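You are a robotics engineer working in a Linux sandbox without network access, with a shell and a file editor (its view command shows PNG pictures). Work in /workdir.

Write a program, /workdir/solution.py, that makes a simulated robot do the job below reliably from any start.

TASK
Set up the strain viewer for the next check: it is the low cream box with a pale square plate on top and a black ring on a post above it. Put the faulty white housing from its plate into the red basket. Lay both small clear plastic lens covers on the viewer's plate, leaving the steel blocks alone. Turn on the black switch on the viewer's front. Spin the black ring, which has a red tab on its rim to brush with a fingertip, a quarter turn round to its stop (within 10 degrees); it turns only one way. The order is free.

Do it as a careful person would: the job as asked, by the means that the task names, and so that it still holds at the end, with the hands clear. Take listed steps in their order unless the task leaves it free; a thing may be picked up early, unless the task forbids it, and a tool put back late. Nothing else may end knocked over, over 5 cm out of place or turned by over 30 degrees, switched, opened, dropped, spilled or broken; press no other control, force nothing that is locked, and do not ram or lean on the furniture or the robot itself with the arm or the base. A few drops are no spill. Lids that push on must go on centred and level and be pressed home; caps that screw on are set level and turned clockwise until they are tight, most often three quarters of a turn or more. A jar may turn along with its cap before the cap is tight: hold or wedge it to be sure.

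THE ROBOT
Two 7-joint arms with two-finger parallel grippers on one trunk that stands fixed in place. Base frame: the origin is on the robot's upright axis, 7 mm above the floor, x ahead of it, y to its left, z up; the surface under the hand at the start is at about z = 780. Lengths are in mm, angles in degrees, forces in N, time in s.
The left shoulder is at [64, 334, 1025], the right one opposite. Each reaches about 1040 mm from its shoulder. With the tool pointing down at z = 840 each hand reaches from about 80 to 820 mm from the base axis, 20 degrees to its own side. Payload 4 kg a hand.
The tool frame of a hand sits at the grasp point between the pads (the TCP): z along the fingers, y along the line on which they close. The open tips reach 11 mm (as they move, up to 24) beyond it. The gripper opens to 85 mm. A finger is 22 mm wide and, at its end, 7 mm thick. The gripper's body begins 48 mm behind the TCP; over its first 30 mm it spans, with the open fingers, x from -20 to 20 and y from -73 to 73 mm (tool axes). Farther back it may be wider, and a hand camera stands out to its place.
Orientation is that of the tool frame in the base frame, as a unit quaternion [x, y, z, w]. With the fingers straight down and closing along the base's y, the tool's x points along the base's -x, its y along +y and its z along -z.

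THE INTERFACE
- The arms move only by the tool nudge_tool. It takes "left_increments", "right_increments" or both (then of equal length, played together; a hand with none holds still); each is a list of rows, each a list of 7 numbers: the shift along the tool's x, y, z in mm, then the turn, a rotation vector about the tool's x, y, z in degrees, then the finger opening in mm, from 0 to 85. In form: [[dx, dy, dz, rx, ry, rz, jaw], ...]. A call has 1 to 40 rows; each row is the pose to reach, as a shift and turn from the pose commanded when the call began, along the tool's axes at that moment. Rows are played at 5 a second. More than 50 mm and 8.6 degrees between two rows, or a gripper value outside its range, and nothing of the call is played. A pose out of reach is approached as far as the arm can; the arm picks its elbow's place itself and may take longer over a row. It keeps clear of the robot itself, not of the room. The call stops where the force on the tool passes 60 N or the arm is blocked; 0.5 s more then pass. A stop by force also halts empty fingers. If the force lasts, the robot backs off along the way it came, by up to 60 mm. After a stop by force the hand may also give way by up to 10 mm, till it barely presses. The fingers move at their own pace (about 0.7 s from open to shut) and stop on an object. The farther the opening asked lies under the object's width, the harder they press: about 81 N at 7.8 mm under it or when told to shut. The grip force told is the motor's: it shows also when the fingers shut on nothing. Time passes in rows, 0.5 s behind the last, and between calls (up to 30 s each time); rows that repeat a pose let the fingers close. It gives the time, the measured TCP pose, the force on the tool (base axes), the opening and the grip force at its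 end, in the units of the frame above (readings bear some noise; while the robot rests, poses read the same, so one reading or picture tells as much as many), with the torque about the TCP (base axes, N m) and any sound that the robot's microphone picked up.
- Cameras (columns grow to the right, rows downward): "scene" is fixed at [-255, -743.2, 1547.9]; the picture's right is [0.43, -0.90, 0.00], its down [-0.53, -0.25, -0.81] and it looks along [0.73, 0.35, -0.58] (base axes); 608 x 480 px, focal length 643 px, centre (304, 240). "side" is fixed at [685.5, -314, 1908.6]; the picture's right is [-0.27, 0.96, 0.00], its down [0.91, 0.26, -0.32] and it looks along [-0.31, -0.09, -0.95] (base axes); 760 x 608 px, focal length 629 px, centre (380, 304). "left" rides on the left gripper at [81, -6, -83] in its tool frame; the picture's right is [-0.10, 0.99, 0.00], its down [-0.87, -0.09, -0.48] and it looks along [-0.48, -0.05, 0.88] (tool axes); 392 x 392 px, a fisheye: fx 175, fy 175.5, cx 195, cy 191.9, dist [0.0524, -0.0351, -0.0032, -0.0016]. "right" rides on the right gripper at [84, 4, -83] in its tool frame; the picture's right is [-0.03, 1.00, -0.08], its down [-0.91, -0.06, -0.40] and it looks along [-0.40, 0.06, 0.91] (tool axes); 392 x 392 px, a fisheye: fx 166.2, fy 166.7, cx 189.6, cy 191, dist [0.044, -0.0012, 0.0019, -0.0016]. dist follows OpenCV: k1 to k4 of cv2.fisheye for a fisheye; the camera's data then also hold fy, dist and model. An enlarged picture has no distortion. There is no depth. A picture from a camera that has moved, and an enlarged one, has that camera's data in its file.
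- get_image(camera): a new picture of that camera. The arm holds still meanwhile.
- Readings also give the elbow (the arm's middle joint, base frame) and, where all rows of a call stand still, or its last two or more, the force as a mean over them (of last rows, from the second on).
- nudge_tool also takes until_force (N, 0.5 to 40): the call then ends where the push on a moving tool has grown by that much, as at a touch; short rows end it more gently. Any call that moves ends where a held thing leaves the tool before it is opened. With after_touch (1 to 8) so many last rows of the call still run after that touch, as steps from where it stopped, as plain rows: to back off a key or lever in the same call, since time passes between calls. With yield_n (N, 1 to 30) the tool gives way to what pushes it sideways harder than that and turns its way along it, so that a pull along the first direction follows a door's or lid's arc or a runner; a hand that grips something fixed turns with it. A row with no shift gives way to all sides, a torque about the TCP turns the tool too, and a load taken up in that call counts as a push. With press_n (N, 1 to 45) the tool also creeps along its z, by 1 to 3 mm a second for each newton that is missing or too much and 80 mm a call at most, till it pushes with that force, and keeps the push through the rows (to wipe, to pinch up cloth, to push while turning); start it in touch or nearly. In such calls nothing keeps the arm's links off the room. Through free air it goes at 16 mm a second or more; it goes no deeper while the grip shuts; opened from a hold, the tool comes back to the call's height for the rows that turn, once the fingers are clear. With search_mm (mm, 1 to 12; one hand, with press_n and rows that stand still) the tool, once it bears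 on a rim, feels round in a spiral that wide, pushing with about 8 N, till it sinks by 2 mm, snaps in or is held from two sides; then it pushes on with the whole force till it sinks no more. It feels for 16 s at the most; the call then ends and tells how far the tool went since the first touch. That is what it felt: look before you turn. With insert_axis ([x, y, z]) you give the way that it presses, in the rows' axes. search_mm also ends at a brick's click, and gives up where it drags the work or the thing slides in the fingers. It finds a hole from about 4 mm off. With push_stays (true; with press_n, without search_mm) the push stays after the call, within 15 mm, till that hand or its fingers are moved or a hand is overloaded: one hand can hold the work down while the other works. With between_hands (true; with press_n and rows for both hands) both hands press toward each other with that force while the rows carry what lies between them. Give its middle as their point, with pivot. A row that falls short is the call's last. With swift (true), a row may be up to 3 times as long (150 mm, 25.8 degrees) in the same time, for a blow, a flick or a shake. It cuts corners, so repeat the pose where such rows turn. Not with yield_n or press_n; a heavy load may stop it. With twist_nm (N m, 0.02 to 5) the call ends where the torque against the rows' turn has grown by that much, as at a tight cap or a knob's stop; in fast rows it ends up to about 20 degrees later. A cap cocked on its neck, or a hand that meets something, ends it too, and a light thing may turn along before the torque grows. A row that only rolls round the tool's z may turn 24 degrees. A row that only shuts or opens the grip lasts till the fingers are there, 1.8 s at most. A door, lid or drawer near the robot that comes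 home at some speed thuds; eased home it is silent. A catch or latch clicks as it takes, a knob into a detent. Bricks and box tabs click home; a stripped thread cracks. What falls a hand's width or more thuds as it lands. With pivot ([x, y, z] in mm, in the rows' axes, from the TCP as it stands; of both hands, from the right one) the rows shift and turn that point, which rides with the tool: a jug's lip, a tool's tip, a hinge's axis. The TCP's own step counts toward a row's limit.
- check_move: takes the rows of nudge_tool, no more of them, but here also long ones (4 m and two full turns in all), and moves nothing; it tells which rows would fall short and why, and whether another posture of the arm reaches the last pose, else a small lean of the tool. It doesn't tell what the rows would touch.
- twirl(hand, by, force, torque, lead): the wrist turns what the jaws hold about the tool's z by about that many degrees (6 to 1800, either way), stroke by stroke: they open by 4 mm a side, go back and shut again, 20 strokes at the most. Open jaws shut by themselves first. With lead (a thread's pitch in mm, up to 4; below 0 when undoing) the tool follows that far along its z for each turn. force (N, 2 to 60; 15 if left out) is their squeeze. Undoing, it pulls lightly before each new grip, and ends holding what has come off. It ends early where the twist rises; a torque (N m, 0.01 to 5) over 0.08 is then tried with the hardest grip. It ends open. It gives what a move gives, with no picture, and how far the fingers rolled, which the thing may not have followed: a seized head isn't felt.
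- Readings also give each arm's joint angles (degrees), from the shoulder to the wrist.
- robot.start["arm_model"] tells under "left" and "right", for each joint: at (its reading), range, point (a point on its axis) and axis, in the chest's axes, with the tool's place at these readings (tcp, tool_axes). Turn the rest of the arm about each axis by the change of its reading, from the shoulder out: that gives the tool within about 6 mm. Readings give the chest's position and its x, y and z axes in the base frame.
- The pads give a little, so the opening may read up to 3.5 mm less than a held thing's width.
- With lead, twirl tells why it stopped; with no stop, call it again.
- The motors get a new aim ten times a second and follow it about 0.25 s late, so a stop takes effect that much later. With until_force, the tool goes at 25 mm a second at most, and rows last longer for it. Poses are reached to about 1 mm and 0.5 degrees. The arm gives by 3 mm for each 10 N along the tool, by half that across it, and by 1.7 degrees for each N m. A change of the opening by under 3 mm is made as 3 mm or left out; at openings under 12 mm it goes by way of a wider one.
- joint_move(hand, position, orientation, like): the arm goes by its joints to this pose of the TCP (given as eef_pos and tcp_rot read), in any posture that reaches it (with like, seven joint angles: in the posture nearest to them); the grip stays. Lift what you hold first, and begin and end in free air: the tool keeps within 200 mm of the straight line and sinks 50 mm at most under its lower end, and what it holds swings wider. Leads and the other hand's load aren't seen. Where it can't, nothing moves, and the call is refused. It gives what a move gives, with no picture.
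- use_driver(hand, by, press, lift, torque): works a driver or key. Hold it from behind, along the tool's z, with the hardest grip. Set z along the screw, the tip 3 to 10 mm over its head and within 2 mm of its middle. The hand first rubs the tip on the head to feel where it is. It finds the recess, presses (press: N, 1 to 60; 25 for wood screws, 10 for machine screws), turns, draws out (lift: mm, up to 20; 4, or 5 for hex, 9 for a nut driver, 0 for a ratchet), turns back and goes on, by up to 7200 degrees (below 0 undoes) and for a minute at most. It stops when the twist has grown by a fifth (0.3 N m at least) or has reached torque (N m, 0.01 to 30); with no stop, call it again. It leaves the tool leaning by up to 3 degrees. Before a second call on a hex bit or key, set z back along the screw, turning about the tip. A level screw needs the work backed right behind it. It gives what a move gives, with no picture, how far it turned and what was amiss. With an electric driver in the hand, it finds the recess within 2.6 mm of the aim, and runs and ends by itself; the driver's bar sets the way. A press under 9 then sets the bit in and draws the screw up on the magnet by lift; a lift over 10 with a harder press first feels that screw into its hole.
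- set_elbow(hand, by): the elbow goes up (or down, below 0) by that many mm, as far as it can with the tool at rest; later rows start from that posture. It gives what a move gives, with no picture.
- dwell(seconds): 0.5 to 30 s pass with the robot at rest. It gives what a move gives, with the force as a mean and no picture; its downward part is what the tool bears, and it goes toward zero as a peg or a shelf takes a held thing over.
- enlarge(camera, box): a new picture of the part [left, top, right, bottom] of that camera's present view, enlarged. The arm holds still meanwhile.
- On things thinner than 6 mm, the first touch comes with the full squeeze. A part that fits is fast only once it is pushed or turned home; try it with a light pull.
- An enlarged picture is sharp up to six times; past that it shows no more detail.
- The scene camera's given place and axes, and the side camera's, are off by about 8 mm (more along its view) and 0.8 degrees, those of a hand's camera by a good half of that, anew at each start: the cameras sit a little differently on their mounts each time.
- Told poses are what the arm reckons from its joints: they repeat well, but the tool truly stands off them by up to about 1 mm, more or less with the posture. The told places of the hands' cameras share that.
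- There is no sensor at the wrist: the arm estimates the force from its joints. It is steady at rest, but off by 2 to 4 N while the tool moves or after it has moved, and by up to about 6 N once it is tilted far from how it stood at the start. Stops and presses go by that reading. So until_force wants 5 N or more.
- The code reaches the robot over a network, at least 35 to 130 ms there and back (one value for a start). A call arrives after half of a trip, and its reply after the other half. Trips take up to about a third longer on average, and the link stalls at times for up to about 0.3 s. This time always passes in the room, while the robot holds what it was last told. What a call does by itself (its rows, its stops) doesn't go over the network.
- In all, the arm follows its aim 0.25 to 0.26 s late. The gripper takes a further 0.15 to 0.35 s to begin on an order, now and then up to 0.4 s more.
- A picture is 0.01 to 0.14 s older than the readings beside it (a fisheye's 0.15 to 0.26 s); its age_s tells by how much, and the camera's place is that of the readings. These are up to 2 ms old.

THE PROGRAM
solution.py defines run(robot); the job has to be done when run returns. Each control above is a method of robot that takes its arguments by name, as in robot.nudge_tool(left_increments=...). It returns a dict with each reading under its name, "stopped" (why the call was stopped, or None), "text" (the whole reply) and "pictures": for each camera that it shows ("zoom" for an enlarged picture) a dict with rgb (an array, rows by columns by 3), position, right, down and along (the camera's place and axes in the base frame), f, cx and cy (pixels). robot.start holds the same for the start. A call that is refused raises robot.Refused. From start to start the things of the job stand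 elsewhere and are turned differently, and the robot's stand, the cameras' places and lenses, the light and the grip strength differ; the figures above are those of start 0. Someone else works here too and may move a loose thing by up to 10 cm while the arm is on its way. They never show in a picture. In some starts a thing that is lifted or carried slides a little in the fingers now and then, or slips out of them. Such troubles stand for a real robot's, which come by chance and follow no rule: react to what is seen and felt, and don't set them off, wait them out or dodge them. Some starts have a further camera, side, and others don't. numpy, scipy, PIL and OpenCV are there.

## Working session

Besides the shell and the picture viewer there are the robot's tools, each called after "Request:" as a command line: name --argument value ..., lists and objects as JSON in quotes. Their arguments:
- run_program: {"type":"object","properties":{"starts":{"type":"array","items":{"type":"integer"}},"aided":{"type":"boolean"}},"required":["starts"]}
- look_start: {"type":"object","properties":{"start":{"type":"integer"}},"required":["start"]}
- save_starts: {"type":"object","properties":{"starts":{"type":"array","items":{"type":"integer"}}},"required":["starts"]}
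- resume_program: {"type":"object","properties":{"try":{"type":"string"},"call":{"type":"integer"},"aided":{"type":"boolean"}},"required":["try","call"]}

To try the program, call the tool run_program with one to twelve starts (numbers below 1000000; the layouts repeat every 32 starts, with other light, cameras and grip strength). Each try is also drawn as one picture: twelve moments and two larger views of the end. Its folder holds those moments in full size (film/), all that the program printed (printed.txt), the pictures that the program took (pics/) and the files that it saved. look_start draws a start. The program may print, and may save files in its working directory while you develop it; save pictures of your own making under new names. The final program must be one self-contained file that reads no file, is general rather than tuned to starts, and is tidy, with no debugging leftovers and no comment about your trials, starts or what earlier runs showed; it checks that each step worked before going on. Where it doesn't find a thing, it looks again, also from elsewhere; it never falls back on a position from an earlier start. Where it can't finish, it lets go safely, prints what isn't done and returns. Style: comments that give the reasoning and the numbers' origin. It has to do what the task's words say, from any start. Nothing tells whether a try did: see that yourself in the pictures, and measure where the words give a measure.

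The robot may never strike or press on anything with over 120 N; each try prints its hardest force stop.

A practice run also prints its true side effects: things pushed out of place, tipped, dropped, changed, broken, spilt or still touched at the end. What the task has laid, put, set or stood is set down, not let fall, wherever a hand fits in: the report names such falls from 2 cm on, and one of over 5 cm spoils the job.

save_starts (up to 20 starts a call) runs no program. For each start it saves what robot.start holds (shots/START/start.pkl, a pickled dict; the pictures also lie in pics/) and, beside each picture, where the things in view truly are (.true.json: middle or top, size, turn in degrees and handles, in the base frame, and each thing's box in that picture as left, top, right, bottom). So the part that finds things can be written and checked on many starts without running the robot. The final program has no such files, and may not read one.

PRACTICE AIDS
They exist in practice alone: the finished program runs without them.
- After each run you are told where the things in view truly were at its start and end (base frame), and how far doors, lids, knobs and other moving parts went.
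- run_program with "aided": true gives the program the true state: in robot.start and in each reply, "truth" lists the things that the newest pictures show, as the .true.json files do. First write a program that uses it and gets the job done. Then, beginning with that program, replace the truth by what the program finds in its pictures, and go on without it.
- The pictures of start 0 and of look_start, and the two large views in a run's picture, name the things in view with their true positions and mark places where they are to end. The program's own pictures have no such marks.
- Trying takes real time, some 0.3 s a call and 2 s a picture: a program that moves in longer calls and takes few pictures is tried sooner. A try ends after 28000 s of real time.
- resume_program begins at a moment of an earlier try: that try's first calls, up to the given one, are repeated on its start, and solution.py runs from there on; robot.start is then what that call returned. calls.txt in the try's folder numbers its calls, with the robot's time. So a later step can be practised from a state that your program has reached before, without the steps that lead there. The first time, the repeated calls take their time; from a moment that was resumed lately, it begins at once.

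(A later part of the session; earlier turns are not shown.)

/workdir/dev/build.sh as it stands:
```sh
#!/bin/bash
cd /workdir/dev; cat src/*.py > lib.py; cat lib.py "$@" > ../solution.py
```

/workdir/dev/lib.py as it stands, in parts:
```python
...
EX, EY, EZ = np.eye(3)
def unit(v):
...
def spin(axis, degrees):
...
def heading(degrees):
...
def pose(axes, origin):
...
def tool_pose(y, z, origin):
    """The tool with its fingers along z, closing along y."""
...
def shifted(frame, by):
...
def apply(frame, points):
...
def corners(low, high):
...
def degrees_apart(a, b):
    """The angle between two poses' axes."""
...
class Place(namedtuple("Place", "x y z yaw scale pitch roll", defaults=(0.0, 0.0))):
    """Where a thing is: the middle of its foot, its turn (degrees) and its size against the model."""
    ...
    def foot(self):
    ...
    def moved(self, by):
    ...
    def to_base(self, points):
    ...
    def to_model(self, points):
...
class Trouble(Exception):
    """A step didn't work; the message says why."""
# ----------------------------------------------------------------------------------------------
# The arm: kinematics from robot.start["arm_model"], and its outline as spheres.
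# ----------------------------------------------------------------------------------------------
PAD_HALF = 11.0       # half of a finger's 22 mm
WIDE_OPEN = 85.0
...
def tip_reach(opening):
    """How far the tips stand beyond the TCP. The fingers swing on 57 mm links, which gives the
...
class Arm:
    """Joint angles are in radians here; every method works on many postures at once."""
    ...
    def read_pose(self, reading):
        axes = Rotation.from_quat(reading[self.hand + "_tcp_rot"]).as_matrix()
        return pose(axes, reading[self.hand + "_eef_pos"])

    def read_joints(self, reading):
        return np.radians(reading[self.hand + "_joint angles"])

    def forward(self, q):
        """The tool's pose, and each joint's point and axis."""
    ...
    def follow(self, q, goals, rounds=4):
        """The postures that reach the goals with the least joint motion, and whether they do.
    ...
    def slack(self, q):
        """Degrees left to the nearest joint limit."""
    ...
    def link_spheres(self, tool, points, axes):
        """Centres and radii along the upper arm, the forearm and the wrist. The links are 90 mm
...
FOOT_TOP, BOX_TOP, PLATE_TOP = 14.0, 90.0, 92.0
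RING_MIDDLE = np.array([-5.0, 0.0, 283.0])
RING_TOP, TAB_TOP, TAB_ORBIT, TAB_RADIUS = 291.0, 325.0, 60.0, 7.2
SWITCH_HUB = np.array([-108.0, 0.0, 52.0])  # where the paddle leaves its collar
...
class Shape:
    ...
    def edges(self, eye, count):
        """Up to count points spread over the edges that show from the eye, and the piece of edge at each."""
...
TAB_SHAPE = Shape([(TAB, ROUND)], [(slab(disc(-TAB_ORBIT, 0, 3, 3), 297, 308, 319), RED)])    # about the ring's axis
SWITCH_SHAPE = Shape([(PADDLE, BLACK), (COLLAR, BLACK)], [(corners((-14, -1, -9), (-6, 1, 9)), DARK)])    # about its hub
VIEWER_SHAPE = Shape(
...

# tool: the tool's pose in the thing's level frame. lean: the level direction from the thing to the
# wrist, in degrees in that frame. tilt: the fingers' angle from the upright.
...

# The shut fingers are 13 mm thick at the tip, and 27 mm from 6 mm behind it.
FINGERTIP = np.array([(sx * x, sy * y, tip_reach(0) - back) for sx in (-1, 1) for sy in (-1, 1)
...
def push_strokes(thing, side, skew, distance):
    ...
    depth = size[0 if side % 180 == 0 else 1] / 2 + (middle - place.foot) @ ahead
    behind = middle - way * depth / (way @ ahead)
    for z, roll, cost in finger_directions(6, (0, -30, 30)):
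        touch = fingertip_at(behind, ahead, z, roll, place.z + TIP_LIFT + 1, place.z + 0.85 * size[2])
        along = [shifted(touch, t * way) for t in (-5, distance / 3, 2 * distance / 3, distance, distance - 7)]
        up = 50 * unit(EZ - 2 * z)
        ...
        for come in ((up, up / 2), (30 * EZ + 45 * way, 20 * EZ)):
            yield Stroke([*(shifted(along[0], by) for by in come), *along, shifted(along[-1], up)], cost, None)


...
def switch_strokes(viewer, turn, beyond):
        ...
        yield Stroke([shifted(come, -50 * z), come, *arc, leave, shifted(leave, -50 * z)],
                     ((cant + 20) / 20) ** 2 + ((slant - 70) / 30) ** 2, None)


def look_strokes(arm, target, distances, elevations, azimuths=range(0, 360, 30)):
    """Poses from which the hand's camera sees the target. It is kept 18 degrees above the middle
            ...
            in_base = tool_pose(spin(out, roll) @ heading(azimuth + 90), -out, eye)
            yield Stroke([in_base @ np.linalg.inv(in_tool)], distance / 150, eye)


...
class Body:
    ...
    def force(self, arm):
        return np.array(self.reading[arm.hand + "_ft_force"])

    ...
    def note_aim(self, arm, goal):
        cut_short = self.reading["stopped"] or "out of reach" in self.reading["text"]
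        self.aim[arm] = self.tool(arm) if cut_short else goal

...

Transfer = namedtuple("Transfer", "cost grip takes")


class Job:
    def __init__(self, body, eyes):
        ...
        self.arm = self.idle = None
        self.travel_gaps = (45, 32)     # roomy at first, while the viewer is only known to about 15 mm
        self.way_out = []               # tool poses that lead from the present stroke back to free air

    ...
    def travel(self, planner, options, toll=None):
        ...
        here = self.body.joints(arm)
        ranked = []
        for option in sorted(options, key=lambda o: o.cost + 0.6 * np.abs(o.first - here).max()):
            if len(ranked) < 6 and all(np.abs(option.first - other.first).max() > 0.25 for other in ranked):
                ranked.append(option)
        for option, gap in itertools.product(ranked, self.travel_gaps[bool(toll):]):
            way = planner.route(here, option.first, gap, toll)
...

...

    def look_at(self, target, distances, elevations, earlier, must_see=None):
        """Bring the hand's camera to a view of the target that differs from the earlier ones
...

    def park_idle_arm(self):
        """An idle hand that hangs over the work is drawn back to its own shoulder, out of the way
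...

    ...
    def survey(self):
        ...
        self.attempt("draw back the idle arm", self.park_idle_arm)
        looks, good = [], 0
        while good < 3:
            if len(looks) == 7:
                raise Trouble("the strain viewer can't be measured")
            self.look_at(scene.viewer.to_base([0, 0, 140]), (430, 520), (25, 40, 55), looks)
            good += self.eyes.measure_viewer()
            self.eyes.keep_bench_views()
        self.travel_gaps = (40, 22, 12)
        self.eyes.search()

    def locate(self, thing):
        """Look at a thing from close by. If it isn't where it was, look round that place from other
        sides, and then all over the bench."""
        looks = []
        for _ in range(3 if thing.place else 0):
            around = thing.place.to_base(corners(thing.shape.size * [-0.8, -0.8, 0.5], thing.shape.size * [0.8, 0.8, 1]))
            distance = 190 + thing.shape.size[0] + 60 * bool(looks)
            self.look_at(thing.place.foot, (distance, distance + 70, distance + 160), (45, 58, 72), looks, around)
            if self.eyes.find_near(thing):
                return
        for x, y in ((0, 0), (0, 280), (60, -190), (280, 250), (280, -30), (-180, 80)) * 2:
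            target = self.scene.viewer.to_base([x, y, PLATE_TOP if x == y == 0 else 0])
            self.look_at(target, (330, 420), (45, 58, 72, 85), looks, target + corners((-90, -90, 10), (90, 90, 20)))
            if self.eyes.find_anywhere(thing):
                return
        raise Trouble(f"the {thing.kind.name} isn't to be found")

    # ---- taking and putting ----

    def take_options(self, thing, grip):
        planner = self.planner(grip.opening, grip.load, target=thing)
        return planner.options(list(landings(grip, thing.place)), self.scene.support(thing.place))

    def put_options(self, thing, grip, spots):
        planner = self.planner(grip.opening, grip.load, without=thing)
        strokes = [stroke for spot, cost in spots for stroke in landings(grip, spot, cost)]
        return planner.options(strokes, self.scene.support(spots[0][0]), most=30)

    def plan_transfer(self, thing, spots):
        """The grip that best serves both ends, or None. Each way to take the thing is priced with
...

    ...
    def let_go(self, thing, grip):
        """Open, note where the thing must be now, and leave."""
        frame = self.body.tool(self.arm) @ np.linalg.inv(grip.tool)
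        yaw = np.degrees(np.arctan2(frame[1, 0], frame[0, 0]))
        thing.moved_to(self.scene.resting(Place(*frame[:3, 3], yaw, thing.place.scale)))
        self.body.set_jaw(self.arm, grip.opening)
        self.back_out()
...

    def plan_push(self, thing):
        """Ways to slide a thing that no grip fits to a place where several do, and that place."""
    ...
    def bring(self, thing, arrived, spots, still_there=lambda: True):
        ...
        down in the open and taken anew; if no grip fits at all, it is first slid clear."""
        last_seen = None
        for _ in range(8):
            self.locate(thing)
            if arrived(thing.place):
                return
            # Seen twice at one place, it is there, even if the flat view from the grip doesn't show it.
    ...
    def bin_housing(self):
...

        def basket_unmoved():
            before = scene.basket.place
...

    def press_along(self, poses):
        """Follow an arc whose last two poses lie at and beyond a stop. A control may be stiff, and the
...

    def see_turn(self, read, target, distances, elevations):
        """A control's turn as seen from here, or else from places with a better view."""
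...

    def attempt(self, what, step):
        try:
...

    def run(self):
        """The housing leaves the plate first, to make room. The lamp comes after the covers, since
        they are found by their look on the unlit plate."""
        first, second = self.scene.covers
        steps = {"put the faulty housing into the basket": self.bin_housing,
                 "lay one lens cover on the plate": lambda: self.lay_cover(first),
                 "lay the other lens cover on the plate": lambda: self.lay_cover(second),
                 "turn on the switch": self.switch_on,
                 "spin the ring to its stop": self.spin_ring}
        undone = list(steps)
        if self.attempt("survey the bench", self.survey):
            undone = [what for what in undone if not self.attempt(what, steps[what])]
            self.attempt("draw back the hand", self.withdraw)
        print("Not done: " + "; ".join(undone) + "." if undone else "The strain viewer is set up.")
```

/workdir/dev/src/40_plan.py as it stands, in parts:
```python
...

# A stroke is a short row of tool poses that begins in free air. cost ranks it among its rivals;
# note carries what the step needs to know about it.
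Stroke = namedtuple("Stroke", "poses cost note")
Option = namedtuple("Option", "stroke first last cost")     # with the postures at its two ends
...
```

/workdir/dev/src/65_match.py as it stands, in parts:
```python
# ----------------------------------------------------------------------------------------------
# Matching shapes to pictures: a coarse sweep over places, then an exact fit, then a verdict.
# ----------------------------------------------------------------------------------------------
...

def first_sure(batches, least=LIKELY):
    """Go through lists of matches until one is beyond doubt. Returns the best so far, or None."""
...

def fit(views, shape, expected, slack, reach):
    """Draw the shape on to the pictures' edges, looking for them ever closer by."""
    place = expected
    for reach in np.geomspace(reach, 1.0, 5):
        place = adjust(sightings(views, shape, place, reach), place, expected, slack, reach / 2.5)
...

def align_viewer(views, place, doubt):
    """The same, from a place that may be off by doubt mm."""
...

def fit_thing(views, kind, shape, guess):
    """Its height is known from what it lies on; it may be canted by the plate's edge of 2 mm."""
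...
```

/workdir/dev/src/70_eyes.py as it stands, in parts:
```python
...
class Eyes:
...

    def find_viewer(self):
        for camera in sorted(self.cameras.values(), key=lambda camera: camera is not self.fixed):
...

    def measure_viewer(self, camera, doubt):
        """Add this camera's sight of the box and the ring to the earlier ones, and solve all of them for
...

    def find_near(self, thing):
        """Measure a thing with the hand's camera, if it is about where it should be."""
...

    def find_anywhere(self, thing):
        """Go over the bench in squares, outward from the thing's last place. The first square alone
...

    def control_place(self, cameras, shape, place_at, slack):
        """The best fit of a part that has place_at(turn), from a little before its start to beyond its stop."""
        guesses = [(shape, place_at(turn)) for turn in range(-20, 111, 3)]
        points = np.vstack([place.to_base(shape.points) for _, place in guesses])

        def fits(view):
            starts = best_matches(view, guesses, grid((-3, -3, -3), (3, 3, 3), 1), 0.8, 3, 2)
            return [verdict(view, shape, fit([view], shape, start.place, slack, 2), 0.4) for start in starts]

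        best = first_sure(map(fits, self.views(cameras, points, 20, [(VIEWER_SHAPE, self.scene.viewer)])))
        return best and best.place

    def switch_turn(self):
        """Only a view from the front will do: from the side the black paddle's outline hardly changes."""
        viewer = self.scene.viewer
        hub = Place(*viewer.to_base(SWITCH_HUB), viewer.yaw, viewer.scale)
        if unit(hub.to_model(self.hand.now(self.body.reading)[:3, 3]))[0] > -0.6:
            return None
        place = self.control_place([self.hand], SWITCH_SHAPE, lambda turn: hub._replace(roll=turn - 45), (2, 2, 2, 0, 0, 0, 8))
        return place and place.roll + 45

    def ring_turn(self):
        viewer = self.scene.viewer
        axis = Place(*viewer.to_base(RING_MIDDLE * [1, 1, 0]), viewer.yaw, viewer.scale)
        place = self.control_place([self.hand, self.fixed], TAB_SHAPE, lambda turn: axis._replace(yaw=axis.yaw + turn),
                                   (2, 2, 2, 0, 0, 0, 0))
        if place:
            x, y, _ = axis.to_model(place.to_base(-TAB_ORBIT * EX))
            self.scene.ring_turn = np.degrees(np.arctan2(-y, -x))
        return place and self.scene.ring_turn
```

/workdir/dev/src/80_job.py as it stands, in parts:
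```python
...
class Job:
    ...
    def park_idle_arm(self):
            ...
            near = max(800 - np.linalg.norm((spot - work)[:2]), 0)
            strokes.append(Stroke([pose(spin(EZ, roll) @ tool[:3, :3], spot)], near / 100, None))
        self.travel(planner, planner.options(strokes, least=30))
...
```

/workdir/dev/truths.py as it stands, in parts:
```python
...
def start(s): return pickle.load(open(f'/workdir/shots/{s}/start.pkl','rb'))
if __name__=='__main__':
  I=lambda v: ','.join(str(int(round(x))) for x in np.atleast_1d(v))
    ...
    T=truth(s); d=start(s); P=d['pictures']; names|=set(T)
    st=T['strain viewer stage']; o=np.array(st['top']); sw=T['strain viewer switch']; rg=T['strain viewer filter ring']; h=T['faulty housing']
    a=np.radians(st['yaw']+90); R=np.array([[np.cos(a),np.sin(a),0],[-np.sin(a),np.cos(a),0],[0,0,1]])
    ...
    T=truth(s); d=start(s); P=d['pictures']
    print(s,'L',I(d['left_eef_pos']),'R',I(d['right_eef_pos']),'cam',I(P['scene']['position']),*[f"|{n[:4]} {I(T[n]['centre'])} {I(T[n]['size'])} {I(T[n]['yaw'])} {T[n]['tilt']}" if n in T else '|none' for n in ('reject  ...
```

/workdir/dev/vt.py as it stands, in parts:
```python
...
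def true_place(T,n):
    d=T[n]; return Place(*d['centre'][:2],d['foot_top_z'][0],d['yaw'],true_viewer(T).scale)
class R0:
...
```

```bash
cd /workdir/dev && export OMP_NUM_THREADS=1 OPENBLAS_NUM_THREADS=1 && python3 - <<'E'
from sub import *
f='src/65_match.py'
sub(f,'''def fit(views, shape, expected, slack, reach):
    """Draw the shape on to the pictures' edges, looking for them ever closer by."""
    place = expected
''','''def fit(views, shape, place, slack, reach, expected=None):
    """Draw the shape on to the pictures' edges, looking for them ever closer by."""
    expected = expected or place
''')
f='src/70_eyes.py'
between(f,'    def control_place',None,'''    def control_place(self, cameras, shape, place_at, slack):
        """The best fit of a part that has place_at(turn), from a little before its start to beyond its stop."""
        guesses = [(shape, place_at(turn)) for turn in range(-20, 111, 3)]
        points = np.vstack([place.to_base(shape.points) for _, place in guesses])

        def fits(view):
            for start in best_matches(view, guesses, grid((-3, -3, -3), (3, 3, 3), 1), 0.8, 3, 2):
                on_its_axis = Place(*place_at(0).foot, *start.place[3:])
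                yield verdict(view, shape, fit([view], shape, start.place, slack, 2, on_its_axis), 0.4)

        best = first_sure(map(fits, self.views(cameras, points, 20, [(VIEWER_SHAPE, self.scene.viewer)])))
        return best and best.place

    def switch_turn(self):
        """Only a view from the front will do: from the side the black paddle's outline hardly changes."""
        viewer = self.scene.viewer
        hub = Place(*viewer.to_base(SWITCH_HUB), viewer.yaw, viewer.scale)
        if not faces_switch(viewer, self.hand.now(self.body.reading)[:3, 3]):
            return None
        place = self.control_place([self.hand], SWITCH_SHAPE, lambda turn: hub._replace(roll=turn - 45), (2, 2, 2, 0, 0, 0, 15))
        return place and place.roll + 45

    def ring_turn(self):
        viewer = self.scene.viewer
        axis = Place(*viewer.to_base(RING_MIDDLE * [1, 1, 0]), viewer.yaw, viewer.scale)
        place = self.control_place([self.hand, self.fixed], TAB_SHAPE, lambda turn: axis._replace(yaw=axis.yaw + turn),
                                   (1, 1, 1, 8, 0, 0, 0))
        if place:
            self.scene.ring_turn = place.yaw - axis.yaw
        return place and self.scene.ring_turn


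''')

f='src/50_strokes.py'
between(f,"# tool: the tool's pose in the thing's level frame.",'# The shut fingers are 13','''# take, put: the tool's pose in the thing's level frame as it lies now, and as it is to lie.
# laid: its shape then. load: spheres round it in the tool's frame.
Grip = namedtuple("Grip", "take put laid width opening load cost")


def leaning(lean, tilt):
    """The direction from the tips to the wrist: tilt degrees from the upright, toward the heading lean."""
    return np.sin(np.radians(tilt)) * heading(lean) + np.cos(np.radians(tilt)) * EZ


def grips(thing):
    """Grips across a flat thing. The fingers close level and tilt about the line on which they
    close, because the ring hangs over the plate and an upright hand doesn't fit under it.
    Where reach or the post forbid a square grip, the fingers may stand skew to the sides; the thing
    then either turns square as they close or is held by the pads' edges."""
    kind, scale = thing.kind, thing.place.scale
    laid, sides, skews, lifted_from = thing.shape, kind.sides, (0, -10, 10, -20, 20), lambda side: np.eye(4)
    if kind is COVER and thing.on_edge:
        # It is taken by its ends, and the hand rocks over by a quarter turn on the way, which lays it flat.
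        laid, sides, skews = kind.shapes[0], (90, -90), (0,)

        def lifted_from(side):
            return pose(spin(EX, side), scale * laid.size[[0, 2, 1]] * [0, side / 180, 0.5])

    size, hold = scale * laid.size, scale * kind.hold_at * EX
    radius = size[2] / 2
    xs, ys = (np.linspace(-1, 1, n) * max(half - radius, 0) for half, n in zip(size[:2] / 2 + 1, (4, 2)))
    spheres = np.array([(x, y, radius) for x in xs for y in ys])
    for side, skew, tilt, flip, raised in itertools.product(sides, skews, kind.tilts, (1, -1), (0, 4)):
        width, length = size[[1, 0]] if side % 180 == 0 else size[[0, 1]]
        if raised and tilt < 45:      # a higher grip only serves to keep a low hand off the surface
            continue
        tool = tool_pose(flip * heading(side + skew + 90), -leaning(side + skew, tilt), np.zeros(3))
        pad = apply(tool, [(x, 0, tip_reach(width) - back) for x in np.linspace(-PAD_HALF, PAD_HALF, 8)
                           for back in range(0, 38, 3)])
        lift = max(TIP_LIFT + raised, size[2] - 28) - pad[:, 2].min()     # the pad, 38 mm long, spans its top edge
        # The part of the pad that lies on the thing's side is centred on the place to hold.
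        contact = pad[pad[:, 2] + lift < size[2]].mean(0)
        tool = shifted(tool, hold + [-contact[0], -contact[1], lift])
        centres = np.vstack([(spheres - hold) @ spin(EZ, turn).T + hold for turn in {0, skew}])
        load = np.column_stack([apply(np.linalg.inv(tool), centres), np.full(len(centres), radius)])
        span = width * np.cos(np.radians(skew)) + length * abs(np.sin(np.radians(skew)))
        cost = (tilt / 60) ** 2 + (skew / 11) ** 2 + raised / 2.5 + 0.5 * (width > length)
        yield Grip(lifted_from(side) @ tool, tool, laid, width, min(span + 15, WIDE_OPEN), load, cost)


def landings(end, cost=0.0):
    """Strokes that end at this tool pose: in from the wrist's side along one of several slopes (the
    flat, long ones pass under the ring), and the last few mm straight down."""
    x, y, z = -end[:3, 2]
    lean, tilt = np.degrees([np.arctan2(y, x), np.arccos(z)])
    for slope, length, drop in ((0, 70, 14), (min(tilt, 50), 60, 12), (68, 80, 6), (80, 140, 5)):
        poses = [shifted(end, drop * EZ + t * length * leaning(lean, slope)) for t in np.linspace(1, 0, 5)]
        yield Stroke([*poses, end], cost + length / 200 + 3 / drop)


''')
sub(f,'''    behind = middle - way * depth / (way @ ahead)
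    for z, roll, cost in finger_directions(6, (0, -30, 30)):
        touch = fingertip_at(behind, ahead, z, roll, place.z + TIP_LIFT + 1, place.z + 0.85 * size[2])
''','''    floor, top = TIP_LIFT + 1, 0.85 * size[2]
    if thing.shape is HOUSING.shapes[0] and side == 180:     # its nose is open, so the fingers go in to the rib
        depth, floor, top = place.scale * (3 - kind.hold_at), TIP_LIFT + 3, 10
    behind = middle - way * depth / (way @ ahead)
    for z, roll, cost in finger_directions(6, (0, -30, 30)):
        touch = fingertip_at(behind, ahead, z, roll, place.z + floor, place.z + top)
''')
s=open(f).read().replace(', cost, None)',', cost)').replace('** 2, None)','** 2)').replace('distance / 150, eye)','distance / 150)'); open(f,'w').write(s)
between(f,'def look_strokes',None,'''def faces_switch(viewer, eye):
    """Whether the eye is within 50 degrees of the switch's axis."""
    return unit(viewer.to_model(eye) - SWITCH_HUB)[0] < -0.64


def eye_points(target, distances, elevations):
    return [target + distance * leaning(azimuth, 90 - elevation)
            for distance, elevation, azimuth in itertools.product(distances, elevations, range(0, 360, 30))]


def look_poses(arm, eye, target):
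    """Tool poses from which the hand's camera sees the target. It is kept 18 degrees above the middle
    of the picture, which leaves some 27 degrees round it free of the fingers."""
    ray, sight = arm.camera[:3, :3] @ spin(EX, 18) @ EZ, unit(target - eye)
    from_ray = np.linalg.inv(tool_pose(unit(np.cross(ray, EX)), ray, arm.camera[:3, 3]))
    return [tool_pose(spin(sight, roll) @ unit(np.cross(sight, EZ)), sight, eye) @ from_ray for roll in range(0, 360, 45)]


''')
sub('src/40_plan.py','''# A stroke is a short row of tool poses that begins in free air. cost ranks it among its rivals;
# note carries what the step needs to know about it.
Stroke = namedtuple("Stroke", "poses cost note")''','''# A stroke is a short row of tool poses that begins in free air. cost ranks it among its rivals.
Stroke = namedtuple("Stroke", "poses cost")''')

f='src/80_job.py'
sub(f,'''        self.travel_gaps = (45, 32)     # roomy at first, while the viewer is only known to about 15 mm
        self.way_out = []               # tool''','''        self.way_out = []     # tool''')
sub(f,"self.travel_gaps[bool(toll):]","TRAVEL_GAPS[bool(toll):]")
sub(f,'''
Transfer = namedtuple''','''TRAVEL_GAPS = (40, 22, 12)     # tried in turn on ways through free air; a load skips the first, to stay low

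Transfer = namedtuple''')
sub(f,'''        ranked = []
''','''        shortlist = []
''')
sub(f,'''if len(ranked) < 6 and all(np.abs(option.first - other.first).max() > 0.25 for other in ranked):
                ranked.append(option)
        for option, gap in itertools.product(ranked,''','''if len(shortlist) < 6 and all(np.abs(option.first - other.first).max() > 0.25 for other in shortlist):
                shortlist.append(option)
        for option, gap in itertools.product(shortlist,''')
between(f,'    def look_at','    def park_idle_arm','''    def look_at(self, points, eyes, earlier):
        """Bring the hand's camera to one of the eye points. It should have the points in plain sight, and
        differ in direction and attitude from the earlier looks (tool poses; this one is added).
        Every look also serves to measure the viewer; returns whether that was seen."""
        self.open_to(WIDE_OPEN)
        planner, target, strokes = self.planner(), points.mean(0), []
        for eye in eyes:
            alike = sum(np.exp(4 * (unit(eye - target) @ unit((old @ self.arm.camera)[:3, 3] - target) - 1)) for old in earlier)
            cost = np.linalg.norm(eye - target) / 150 + 3 * alike + 10 * (1 - planner.room.open_to(eye, points).mean())
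            strokes += [Stroke([tool], cost + 3 * sum(np.exp(-(degrees_apart(tool, old) / 75) ** 2) for old in earlier))
                        for tool in look_poses(self.arm, eye, target)]
        self.travel(planner, planner.options(strokes, least=20, most=300))
        earlier.append(self.body.tool(self.arm))
        return self.eyes.measure_viewer(self.eyes.hand, self.scene.doubt + 10)

''')
between(f,'        looks, good = [], 0','    # ---- taking and putting','''        looks, good = [], 0
        while good < 3:
            if len(looks) == 7:
                raise Trouble("the strain viewer can't be measured")
            middle = scene.viewer.to_base([0, 0, 170])
            good += self.look_at(middle[None], eye_points(middle, (420, 510), (25, 40, 55)), looks)
            scene.doubt = (scene.doubt, 20.0, 10.0, 0.0)[good]
        self.eyes.measure_viewer(self.eyes.fixed, 70)
        # Part of the housing could pass for a cover, so the covers are only sought once it is known.
        for thing in (scene.basket, scene.housing, *scene.covers):
            if thing.kind is not COVER or scene.housing.place:
                self.eyes.find_anywhere(thing)

    def locate(self, thing):
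        """Look at a thing from close by. If it isn't where it was, search the bench from there; if it
        stays hidden, look at its last place from other sides, and then at each part of the bench."""
        lookouts = itertools.cycle([(0, 0, PLATE_TOP), (0, 280, 0), (60, -190, 0), (280, 250, 0), (280, -30, 0), (-180, 80, 0)])
        looks, misses = [], 0
        while len(looks) < 12:
            if thing.place and misses < 3:
                size, place = thing.shape.size, thing.place
                around = place.to_base(corners(size * [-0.8, -0.8, 0.5], size * [0.8, 0.8, 1]))
                self.look_at(around, eye_points(place.foot, size[0] + np.array([190, 260, 350]), (45, 58, 72)), looks)
                if self.eyes.find_near(thing):
                    return
            else:
                middle = self.scene.viewer.to_base(next(lookouts))
                self.look_at(middle + corners((-90, -90, 10), (90, 90, 20)), eye_points(middle, (330, 420), (45, 58, 72, 85)), looks)
            misses = 0 if self.eyes.find_anywhere(thing) else misses + 1
        raise Trouble(f"the {thing.kind.name} isn't to be found")

''')
sub(f,"list(landings(grip, thing.place))","list(landings(thing.place.level @ grip.take))")
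sub(f,"landings(grip, spot, cost)","landings(spot.level @ grip.put, cost)")
sub(f,'''np.linalg.inv(grip.tool)
        yaw = np.degrees(np.arctan2(frame[1, 0], frame[0, 0]))
        thing.moved_to(self.scene.resting(Place(*frame[:3, 3], yaw, thing.place.scale)))
''','''np.linalg.inv(grip.put)
        yaw = np.degrees(np.arctan2(frame[1, 0], frame[0, 0]))
        thing.moved_to(self.scene.resting(thing, Place(*frame[:3, 3], yaw, thing.place.scale)))
        thing.shape = grip.laid
''')
sub(f,'''        last_seen = None
        for _ in range(8):
            self.locate(thing)
            if arrived(thing.place):
''','''        if thing.place and self.eyes.confirm(thing) and arrived():
            return
        last_seen = None
        for _ in range(8):
            self.locate(thing)
            if arrived():
''')
between(f,'        def basket_unmoved','    def press_along','''        def basket_seen():
            return scene.basket.place and self.eyes.confirm(scene.basket) or self.eyes.find_anywhere(scene.basket)

        def basket_unmoved():
            """If it is seen nowhere, it is the hand over it that hides it."""
            before = scene.basket.place
            basket_seen()
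            return np.abs(np.abs(before.to_model(scene.basket.place.to_base(100 * EX))) - 100 * EX).max() < 6

        if not basket_seen():
            self.locate(scene.basket)
        self.bring(scene.housing, lambda: scene.in_basket(scene.housing.place), scene.basket_spots, basket_unmoved)

    def lay_cover(self, cover):
        self.bring(cover, lambda: self.scene.on_plate(cover.place) and not cover.on_edge, self.scene.plate_spots)

''')
between(f,'    def see_turn','    def attempt','''    def see_turn(self, read, target, eyes):
        """A control's turn as seen from here, or else from places with a better view."""
        looks = []
        while (turn := read()) is None:
            if len(looks) == 4:
                raise Trouble("it can't be made out")
            self.look_at(target[None], eyes, looks)
        return turn

    def switch_on(self):
        scene = self.scene
        in_front = scene.viewer.to_base(SWITCH_HUB - 25 * EX)
        eyes = [eye for eye in eye_points(in_front, (190, 250, 320, 400), (20, 30, 40, 48)) if faces_switch(scene.viewer, eye)]
        self.work_control(partial(self.see_turn, self.eyes.switch_turn, in_front, eyes),
                          lambda turn, beyond: switch_strokes(scene.viewer, turn, 25 + beyond), SWITCH_OPENING, ("switch",))

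    def spin_ring(self):
        scene = self.scene
        above = scene.viewer.to_base([0, 0, TAB_TOP])
        self.work_control(partial(self.see_turn, self.eyes.ring_turn, above, eye_points(above, (250, 320), (35, 50, 65))),
                          lambda turn, beyond: ring_strokes(scene.viewer, turn, 5 + beyond / 2), 0, ("tab",))

    def withdraw(self):
        """Leave the hand high and back from the viewer."""
        middle = self.scene.viewer.to_base([0, 0, 170])
        self.look_at(middle[None], eye_points(middle, (470, 550), (40, 55)), [])

''')
between(f,'    def run(self)',None,'''    def run(self):
        """The housing leaves the plate first, to make room. The lamp comes last, since the covers are
        found by their look on the unlit plate. Each step begins by looking whether it is done, so a
        second round both checks that the first still holds and makes up for what failed."""
        first, second = self.scene.covers
        moves = {"put the faulty housing into the basket": self.bin_housing,
                 "lay one lens cover on the plate": partial(self.lay_cover, first),
                 "lay the other lens cover on the plate": partial(self.lay_cover, second)}
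        controls = {"spin the ring to its stop": self.spin_ring, "turn on the switch": self.switch_on}
        done = dict.fromkeys([*moves, *controls], False)
        if self.attempt("survey the bench", self.survey):
            for steps in (moves, moves, controls, controls):
                done.update({what: self.attempt(what, step) for what, step in steps.items()})
            self.attempt("draw back the hand", self.withdraw)
        undone = [what for what in done if not done[what]]
        print("Not done: " + "; ".join(undone) + "." if undone else "The strain viewer is set up.")


def run(robot):
    body = Body(robot)
    Job(body, Eyes(body)).run()
''')
E
cat > src/00_head.py <<'E'
"""Set up the strain viewer: the faulty housing goes into the red basket, both lens covers are laid on
the plate, the ring is brushed round to its stop and the switch is turned on.

The fixed camera finds the viewer roughly. The nearer arm's camera then measures it from several
sides, which also calibrates the cameras; the loose things are found by matching their outlines.
Every move is planned against a block model of the workplace, every approach stops at a touch,
and every step ends with a look at whether it has worked.
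"""

E
cat > fake.py <<'E'
"""kinematic stand-in for the robot and the eyes, to test the planning offline"""
import sys,copy,time
from truths import truth,start
exec(open('lib.py').read())
class Fake:
    class Refused(Exception): pass
    def __init__(s,n):
        s.start=start(n); s.T=truth(n); s.arms={h:Arm(h,s.start) for h in('left','right')}
        s.q={h:a.read_joints(s.start) for h,a in s.arms.items()}; s.w=dict(left=85,right=85); s.t=0; s.held=None
    def reply(s):
        r=dict(stopped=None,text='',time=round(s.t))
        for h,a in s.arms.items():
            P=a.forward(s.q[h])[0][0]; r.update({h+'_eef_pos':P[:3,3],h+'_tcp_rot':Rotation.from_matrix(P[:3,:3]).as_quat(),h+'_joint angles':np.degrees(s.q[h]),h+'_width':s.w[h],h+'_ft_force':[0,0,0]})
        return r
    def joint_move(s,hand,position,orientation,like):
        s.t+=.8+np.abs(np.degrees(s.q[hand])-like).max()/20; s.q[hand]=np.radians(like); return s.reply()
    def nudge_tool(s,until_force=None,**k):
        (key,rows),=k.items(); h=key.split('_')[0]; a=s.arms[h]; P=a.forward(s.q[h])[0][0]; s.t+=.5+.2*len(rows)
        for r in rows:
            G=P@pose(Rotation.from_rotvec(r[3:6],degrees=True).as_matrix(),r[:3]); q,ok=a.follow(s.q[h][None],G[None]); s.q[h]=q[0]
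            if not ok[0] or a.slack(q)[0]<0: print('  FAKE: out of reach')
        s.w[h]=r[6]; return s.reply()
class FakeEyes:
    hand=fixed=None
    def __init__(s,R,body):
        s.body=body; s.scene=c=Scene(); T=R.T; k=T['reject basket']['size'][0]/236; st=T['strain viewer stage']
        c.viewer=Place(*st['top'][:2],st['top'][2]-92*k,st['yaw']+90,k); s.sw=s.ri=0
        for t,n in {c.housing:'faulty housing',c.basket:'reject basket',c.covers[0]:'sample lens cover',c.covers[1]:'dull lens cover'}.items():
            d=T[n]; t.place=Place(*d['centre'][:2],d['foot_top_z'][0],d['yaw'],k); t.shape=t.kind.shapes[int(d['tilt']>90)]
    def work_with(s,arm): s.arm=arm
    def __getattr__(s,n): return lambda *a:True
    def switch_turn(s): return s.sw if faces_switch(s.scene.viewer,(s.body.tool(s.arm)@s.arm.camera)[:3,3]) else None
    def ring_turn(s): s.scene.ring_turn=s.ri; return s.ri
def fake_run(n,seed=None):
    R=Fake(n); body=Body(R); eyes=FakeEyes(R,body); job=Job(body,eyes); sc=eyes.scene; notes=[]
    if seed is not None:
        rg=np.random.default_rng(seed+100*n); sc.doubt=0
        for t in (sc.housing,*sc.covers):
            if seed>=10: t.shape=t.kind.shapes[-1]
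            for _ in range(50):
                p=sc.resting(t,t.place.moved(rg.uniform(30,100)*heading(rg.uniform(0,360)))._replace(yaw=rg.uniform(-180,180)))
                if sc.is_free(t,p,8): t.place=p; break
        sc.doubt=60
    job.holding=lambda: R.held is not None
    sj=body.set_jaw
    def set_jaw(arm,o):
        R.held=1 if job.way_out and o<body.jaw[arm] and o>0 else None
        return sj(arm,o)
    body.set_jaw=set_jaw
    where=[(*np.round(sc.viewer.to_model(t.place.foot)[:2]).astype(int).tolist(),round(t.place.yaw-sc.viewer.yaw)) for t in (sc.housing,*sc.covers)]
    wc=job.work_control
    def work(read,strokes,opening,touch):
        def st(a,b):
            setattr(eyes,'sw' if opening else 'ri',90); return strokes(a,b)
        return wc(read,st,opening,touch)
    job.work_control=work
    pt=job.plan_transfer
    def plan(t,spots):
        r=pt(t,spots); notes.append(t.kind.name[0]+(f'{r.cost:.0f}' if r else '-')); return r
    job.plan_transfer=plan
    t0=time.time(); job.run(); print('  LAYOUT',n,seed,where,*notes,'sim',round(R.t),'cpu',round(time.time()-t0),flush=True)
if __name__=='__main__':
    for a in sys.argv[1:]:
        fake_run(*map(int,a.split(':')))
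E
cat > dbg.py <<'E'


# ---- development tracing ----
import pickle, time
def run(robot):
    np.set_printoptions(precision=1,suppress=True,linewidth=200)
    body=Body(robot); eyes=Eyes(body); job=Job(body,eyes); sc=eyes.scene; LOG=[]; out=open('trace.txt','w'); G=globals()
    T={t['name']:t for t in robot.start.get('truth',[])}
    def say(*a): print(f"{body.reading['time']:.0f} #{len(LOG)-1}",*a,file=out,flush=True)
    class R:
        Refused=robot.Refused
        def __getattr__(s,n): return getattr(robot,n)
        def enlarge(s,camera,box):
            r=robot.enlarge(camera=camera,box=box); T.update({t['name']:t for t in r.get('truth',[])})
            LOG.append(dict(cam=camera,label='x',box=box,T=dict(T),reading={k:v for k,v in body.reading.items() if k not in('pictures','truth','text','arm_model')},pic={k:v for k,v in r['pictures']['zoom'].items() if k!='rgb'},
              err={k:c.error.copy() for k,c in eyes.cameras.items()},viewer=sc.viewer and tuple(sc.viewer),things=[(t.place and tuple(t.place),t.kind.shapes.index(t.shape)) for t in (sc.basket,sc.housing,*sc.covers)]))
            return r
    body.robot=R(); send=body.send
    def logged(c,**a):
        try: r=send(c,**a)
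        except Refusal as e: say('refused',c,str(e)[:150]); raise
        if c=='dwell': return r
        Q=body.reading; H=a.get('hand') or [k for k in a if 'incr' in k][0].split('_')[0]
        dq=np.abs(np.array(a['like'])-Q[H+'_joint angles']).max() if 'like' in a else 0
        snd=[l for l in Q['text'].split('\n') if 'sound' in l or 'out of reach' in l]
        if r or dq>8 or snd or np.linalg.norm(Q[H+'_ft_force'])>9: say('  !',c,r and r[:90],'F',Q[H+'_ft_force'],'w',Q[H+'_width'],'dq',round(dq),snd)
        return r
    body.send=logged
    S=[]; fs=first_sure
    def fs2(batches,least=LIKELY):
        def each():
            for b in batches:
                b=ranked(b)
                if b: S.append(round(float(b[0].score),2))
                yield b
        return fs(each(),least)
    G['first_sure']=fs2
    av=align_viewer
    def av2(*a):
        m=av(*a); S.append(round(float(m.score),2)); return m
    G['align_viewer']=av2
    ft=fit_thing; FT=[]
    def ft2(*a):
        m=ft(*a); FT.append(round(float(m.score),2)); return m
    G['fit_thing']=ft2
    def err(t):
        if not t.place: return ''
        s=f"{t.kind.name[:4]} at {sc.viewer.to_model(t.place.foot)} yaw {(t.place.yaw-sc.viewer.yaw)%360:.0f} sh {t.kind.shapes.index(t.shape)}"
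        C=[d for n,d in T.items() if t.kind.name in n]
        if C:
            d=min(C,key=lambda d:np.linalg.norm(t.place.foot[:2]-d['centre'][:2])); p=t.kind.period
            s+=f" ERR {t.place.foot-[*d['centre'][:2],d['foot_top_z'][0]]} {(t.place.yaw-d['yaw']+p/2)%p-p/2:.1f} tilt {d['tilt']}"
        return s
    def verr():
        v=sc.viewer
        if not v or 'reject basket' not in T: return ''
        st=T['strain viewer stage']; return f"ERR {v.to_base([0,0,92])-st['top']} {(v.yaw-st['yaw']+90)%360-180:.1f} {v.scale-T['reject basket']['size'][0]/236:.3f}"
    def wrap(o,name,info):
        f=getattr(o,name)
        def g(*a):
            del S[:],FT[:]; t0=time.process_time(); r=f(*a); say(name,info(r,*a),S or FT or '',f'cpu {time.process_time()-t0:.0f}'); return r
        setattr(o,name,g)
    for n in('find_near','find_anywhere','confirm'): wrap(eyes,n,lambda r,t:f'{r} {err(t)}')
    wrap(eyes,'find_viewer',lambda r:f'{r} {verr()}')
    wrap(eyes,'measure_viewer',lambda r,c,d:f'{r} {c.name} {np.array(sc.viewer[:4])} {sc.viewer.scale:.3f} {verr()} cam {c.error}')
    for n in('switch_turn','ring_turn'): wrap(eyes,n,lambda r:f"{r and round(r,1)} true {[T[k]['now'] for k in T if 'now' in T[k]]}")
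    wrap(job,'plan_transfer',lambda r,t,s:r and f'{r.cost:.1f} tilt {np.degrees(np.arccos(-r.grip.take[2,2])):.0f} w {r.grip.width:.0f}')
    wrap(job,'plan_push',lambda r,t:sc.viewer.to_model(r[1].foot))
    wrap(job,'stroke',lambda r,*a:f'{r:.1f}')
    wrap(body,'set_jaw',lambda r,arm,o:f'{o:.1f} {body.width(arm)}')
    try: job.run()
    finally: pickle.dump(dict(log=LOG,start={k:v for k,v in robot.start.items()}),open('log.pkl','wb')); out.close()
E
./build.sh dbg.py; (python3 fake.py $(seq 0 15) | grep -v "is set up" > a.txt 2>&1 &  python3 fake.py $(seq 16 31) | grep -v "is set up" > b.txt 2>&1; wait); cat a.txt b.txt
```

```text
Traceback (most recent call last):
  File "/workdir/dev/fake.py", line 64, in <module>
    fake_run(*map(int,a.split(':')))
    ~~~~~~~~^^^^^^^^^^^^^^^^^^^^^^^^
  File "/workdir/dev/fake.py", line 61, in fake_run
    t0=time.time(); job.run(); print('  LAYOUT',n,seed,where,*notes,'sim',round(R.t),'cpu',round(time.time()-t0),flush=True)
                    ~~~~~~~^^
  File "<string>", line 1901, in run
  File "<string>", line 1884, in attempt
  File "<string>", line 1596, in survey
  File "<string>", line 1884, in attempt
  File "<string>", line 1577, in park_idle_arm
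TypeError: Stroke.__new__() takes 3 positional arguments but 4 were given
Traceback (most recent call last):
  File "/workdir/dev/fake.py", line 64, in <module>
    fake_run(*map(int,a.split(':')))
    ~~~~~~~~^^^^^^^^^^^^^^^^^^^^^^^^
  File "/workdir/dev/fake.py", line 61, in fake_run
    t0=time.time(); job.run(); print('  LAYOUT',n,seed,where,*notes,'sim',round(R.t),'cpu',round(time.time()-t0),flush=True)
                    ~~~~~~~^^
  File "<string>", line 1901, in run
  File "<string>", line 1884, in attempt
  File "<string>", line 1596, in survey
  File "<string>", line 1884, in attempt
  File "<string>", line 1577, in park_idle_arm
TypeError: Stroke.__new__() takes 3 positional arguments but 4 were given
```

```bash
cd /workdir/dev && export OMP_NUM_THREADS=1 OPENBLAS_NUM_THREADS=1 && sed -i 's|near / 100, None)|near / 100)|' src/80_job.py && ./build.sh dbg.py; (python3 fake.py $(seq 0 15) 2>&1| grep -v "is set up" > a.txt  &  python3 fake.py $(seq 16 31) 2>&1 | grep -v "is set up" > b.txt; wait); cat a.txt b.txt | sed 's/\[.*\]//'
```

```text
  LAYOUT 0 None  h7 l6 l6 sim 191 cpu 26
  LAYOUT 1 None  h12 l5 l9 sim 176 cpu 18
  LAYOUT 2 None  h9 l6 l8 sim 190 cpu 20
  LAYOUT 3 None  h13 l6 l8 sim 206 cpu 25
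Could not survey the bench: the arm finds no free way there.
Not done: put the faulty housing into the basket; lay one lens cover on the plate; lay the other lens cover on the plate; spin the ring to its stop; turn on the switch.
  LAYOUT 4 None  sim 13 cpu 16
  LAYOUT 5 None  h11 l6 l8 sim 194 cpu 18
  LAYOUT 6 None  h8 l6 l8 sim 186 cpu 21
  LAYOUT 7 None  h7 l6 l- l- l11 sim 228 cpu 37
  LAYOUT 8 None  h8 l6 l6 sim 195 cpu 22
  LAYOUT 9 None  h7 l6 l8 sim 206 cpu 18
  LAYOUT 10 None  h7 l6 l6 sim 188 cpu 20
  LAYOUT 11 None  h8 l6 l7 sim 191 cpu 21
  LAYOUT 12 None  h8 l6 l6 sim 189 cpu 24
  LAYOUT 13 None  h8 l5 l6 sim 189 cpu 22
  LAYOUT 14 None  h14 l7 l8 sim 188 cpu 14
  LAYOUT 15 None  h9 l6 l7 sim 235 cpu 25
  LAYOUT 16 None  h11 l7 l7 sim 194 cpu 17
  LAYOUT 17 None  h7 l6 l7 sim 194 cpu 22
  LAYOUT 18 None  h7 l6 l7 sim 185 cpu 18
  LAYOUT 19 None  h7 l6 l7 sim 195 cpu 20
  LAYOUT 20 None  h7 l6 l9 sim 200 cpu 32
  LAYOUT 21 None  h9 l6 l6 sim 202 cpu 25
  LAYOUT 22 None  h8 l5 l- l5 l7 sim 237 cpu 39
  LAYOUT 23 None  h7 l6 l7 sim 207 cpu 21
  LAYOUT 24 None  h7 l6 l6 sim 195 cpu 21
  LAYOUT 25 None  h- h- h9 l6 l6 sim 221 cpu 26
  LAYOUT 26 None  h9 l6 l6 sim 205 cpu 25
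  LAYOUT 27 None  h- h9 h8 l8 l13 sim 251 cpu 20
  LAYOUT 28 None  h7 l6 l10 sim 195 cpu 22
  LAYOUT 29 None  h9 l5 l6 sim 189 cpu 22
  LAYOUT 30 None  h7 l5 l6 sim 200 cpu 24
  LAYOUT 31 None  h8 l6 l6 sim 196 cpu 26
```

```bash
cd /workdir/dev && export OMP_NUM_THREADS=1 OPENBLAS_NUM_THREADS=1 && cat > t4.py <<'E'
from fake import *
np.set_printoptions(precision=0,suppress=True,linewidth=200)
for n in range(32):
    R=Fake(n); body=Body(R); eyes=FakeEyes(R,body); job=Job(body,eyes); sc=eyes.scene
    job.arm,job.idle=sorted(body.arms,key=lambda a:np.linalg.norm(a.shoulder-sc.viewer.foot)); p=job.planner()
    c,r=job.arm.link_spheres(*job.arm.forward(body.joints(job.arm))); D=p.room.distances(c[0],p.room.rows)-r[:,None]; i,j=np.unravel_index(D.argmin(),D.shape)
    g=p.gaps(body.joints(job.arm)[None])[0]
    if g.min()<30 or n==4: print(n,job.arm.hand,sc.viewer.to_model(job.arm.shoulder),sc.viewer.to_model(body.tool(job.arm)[:3,3]),g,i,p.room.names[j])
    if n==4:
        tr=job.travel
        def t(pl,o,toll=None):
            print('  travel',pl.arm.hand,len(o),sc.doubt,pl.gaps(body.joints(pl.arm)[None]),np.degrees(body.joints(pl.arm)),[np.degrees(x.first) for x in o[:3]]); return tr(pl,o,toll)
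        job.travel=t; job.attempt('s',job.survey)
E
python3 t4.py
```

```text
3 right [ 243. -450.  176.] [ 107. -275.  418.] [ 60.  60.  25.  80. 214.] 5 stand
4 right [-426.  168.  160.] [-337. -148.  260.] [ 60.  60.  60. 160. 224.] 5 stand
  travel right 1076 60.0 [[ 60.  60.  60. 160. 224.]] [ -95.    5.  -25.   87.    2.   89. -110.] [array([  -0.,  -37.,   14.,   99.,    6.,   72., -123.]), array([  0., -37.,  15.,  98.,   4.,  74., -31.]), array([ 31., -58.,  59.,  96.,   3.,  75., -78.])]
  travel right 1101 20.0 [[ 60.  60.  60. 175. 296.]] [-136.   33.  -80.   78.  -23.   90.  -94.] [array([ 80.,  49.,  88.,  63.,   6., 101., -38.]), array([-105.,  -49.,  -93.,   59.,    5.,  101.,  -37.]), array([ 78.,  58., 108.,  63., -10., 102., -25.])]
  travel right 1103 10.0 [[ 60.  60.  37. 173. 335.]] [-105.  -49.  -93.   59.    5.  101.  -37.] [array([  6., -36.,   3.,  99.,  19.,  78., 108.]), array([ 44., -47., -15., 123.,  44.,  90.,  58.]), array([  44.,  -47.,  -15.,  123., -136.,  -90., -122.])]
Could not s: the arm finds no free way there.
5 right [-478.  175.  266.] [-154.   76.  428.] [ 31.  60.   7. 117. 219.] 5 stand
6 right [-555.  264.  157.] [-259.  228.  256.] [ 60.  60. -27. 116. 200.] 5 stand
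7 right [-591.  308.  256.] [-388.  241.  481.] [ 60.  60. -15.  82. 170.] 5 stand
11 right [-465.  322.  256.] [-138.  238.  427.] [ 60.  60.   8. 114. 222.] 5 stand
13 right [-479.  278.  255.] [-154.  218.  427.] [ 60.  60.   9. 115. 221.] 5 stand
16 right [-463.  404.  255.] [-170.  298.  429.] [ 60.  60.  10. 114. 210.] 5 stand
17 right [-441.  176.  300.] [-102.   96.  462.] [ 55.  60.  11. 118. 216.] 5 stand
19 right [-570.  337.  274.] [-307.  188.  429.] [ 60.  60.   1. 113. 190.] 5 stand
26 right [-414.  234.  246.] [-185.  198.  481.] [ 60.  60. -25.  83. 192.] 5 stand
27 left [-314. -490.  152.] [-122. -260.  252.] [ 60.  60. -24. 113. 200.] 4 stand
30 right [-478.  233.  274.] [-237.  190.  506.] [ 60.  60. -33.  85. 191.] 5 stand
31 right [-416.  224.  248.] [-204.  180.  456.] [ 60.  60. -28.  83. 164.] 5 stand
```

```bash
cd /workdir/dev && export OMP_NUM_THREADS=1 OPENBLAS_NUM_THREADS=1 && cat > t4.py <<'E'
from fake import *
np.set_printoptions(precision=0,suppress=True,linewidth=200)
n=4
R=Fake(n); body=Body(R); eyes=FakeEyes(R,body); job=Job(body,eyes); sc=eyes.scene; job.attempt('s',job.survey); p=job.planner()
print(sc.viewer,body.tool(job.idle)[:3,3],np.degrees(job.arm.low),np.degrees(job.arm.high))
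a=body.joints(job.arm); b=np.radians([6,-36,3,99,19,78,108])
for t in np.linspace(0,1,11):
    q=a+(b-a)*t; F=job.arm.forward(q); c,r=job.arm.link_spheres(*F); D=p.room.distances(c[0],p.room.rows)-r[:,None]; i,j=np.unravel_index(D.argmin(),D.shape)
    print(p.gaps(q[None])[0],i,p.room.names[j],F[0][0,:3,3],F[1][0,3])
Q=a+np.random.normal(0,.5,(3000,7)); t0=time.time(); g=p.gaps(Q); print((time.time()-t0)/3,'ms',(g.min(1)>12).mean())
E
python3 t4.py
```

```text
Could not s: the arm finds no free way there.
Place(x=510.0, y=-489.0, z=858.1016949152543, yaw=2.0, scale=1.0423728813559323, pitch=0.0, roll=0.0) [ 374.  336. 1129.] [-175. -126. -175.    2. -175. -117. -175.] [175. 126. 175. 145. 175. 117. 175.]
[ 60.  60.  37. 173. 335.] 4 stand [ 469. -202. 1206.] [ 130.  -15. 1295.]
[ 60.  60. -25. 173. 323.] 4 stand [ 430. -193. 1250.] [  69.  -14. 1302.]
[ 60.  60. -76. 174. 312.] 4 stand [ 389. -195. 1289.] [  10.  -24. 1309.]
[  60.   60. -101.  174.  300.] 5 stand [ 348. -207. 1321.] [ -45.  -46. 1317.]
[ 60.  60. -61. 174. 287.] 5 stand [ 313. -230. 1345.] [ -93.  -77. 1324.]
[ 60.  22. -92. 175. 275.] 9 stand [ 284. -261. 1359.] [-133. -116. 1331.]
[ 60.  10. -86. 175. 263.] 9 stand [ 266. -297. 1363.] [-164. -162. 1338.]
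[ 60.  43. -49. 175. 250.] 11 stand [ 258. -335. 1356.] [-185. -211. 1345.]
[ 60.  60.  10. 175. 238.] 11 stand [ 260. -370. 1339.] [-195. -262. 1352.]
[ 60.  60.  60. 170. 225.] 11 stand [ 271. -400. 1313.] [-195. -313. 1359.]
[ 60.  60.  60. 153. 206.] 11 stand [ 287. -421. 1279.] [-185. -361. 1365.]
0.060184637705485024 ms 0.25366666666666665
```

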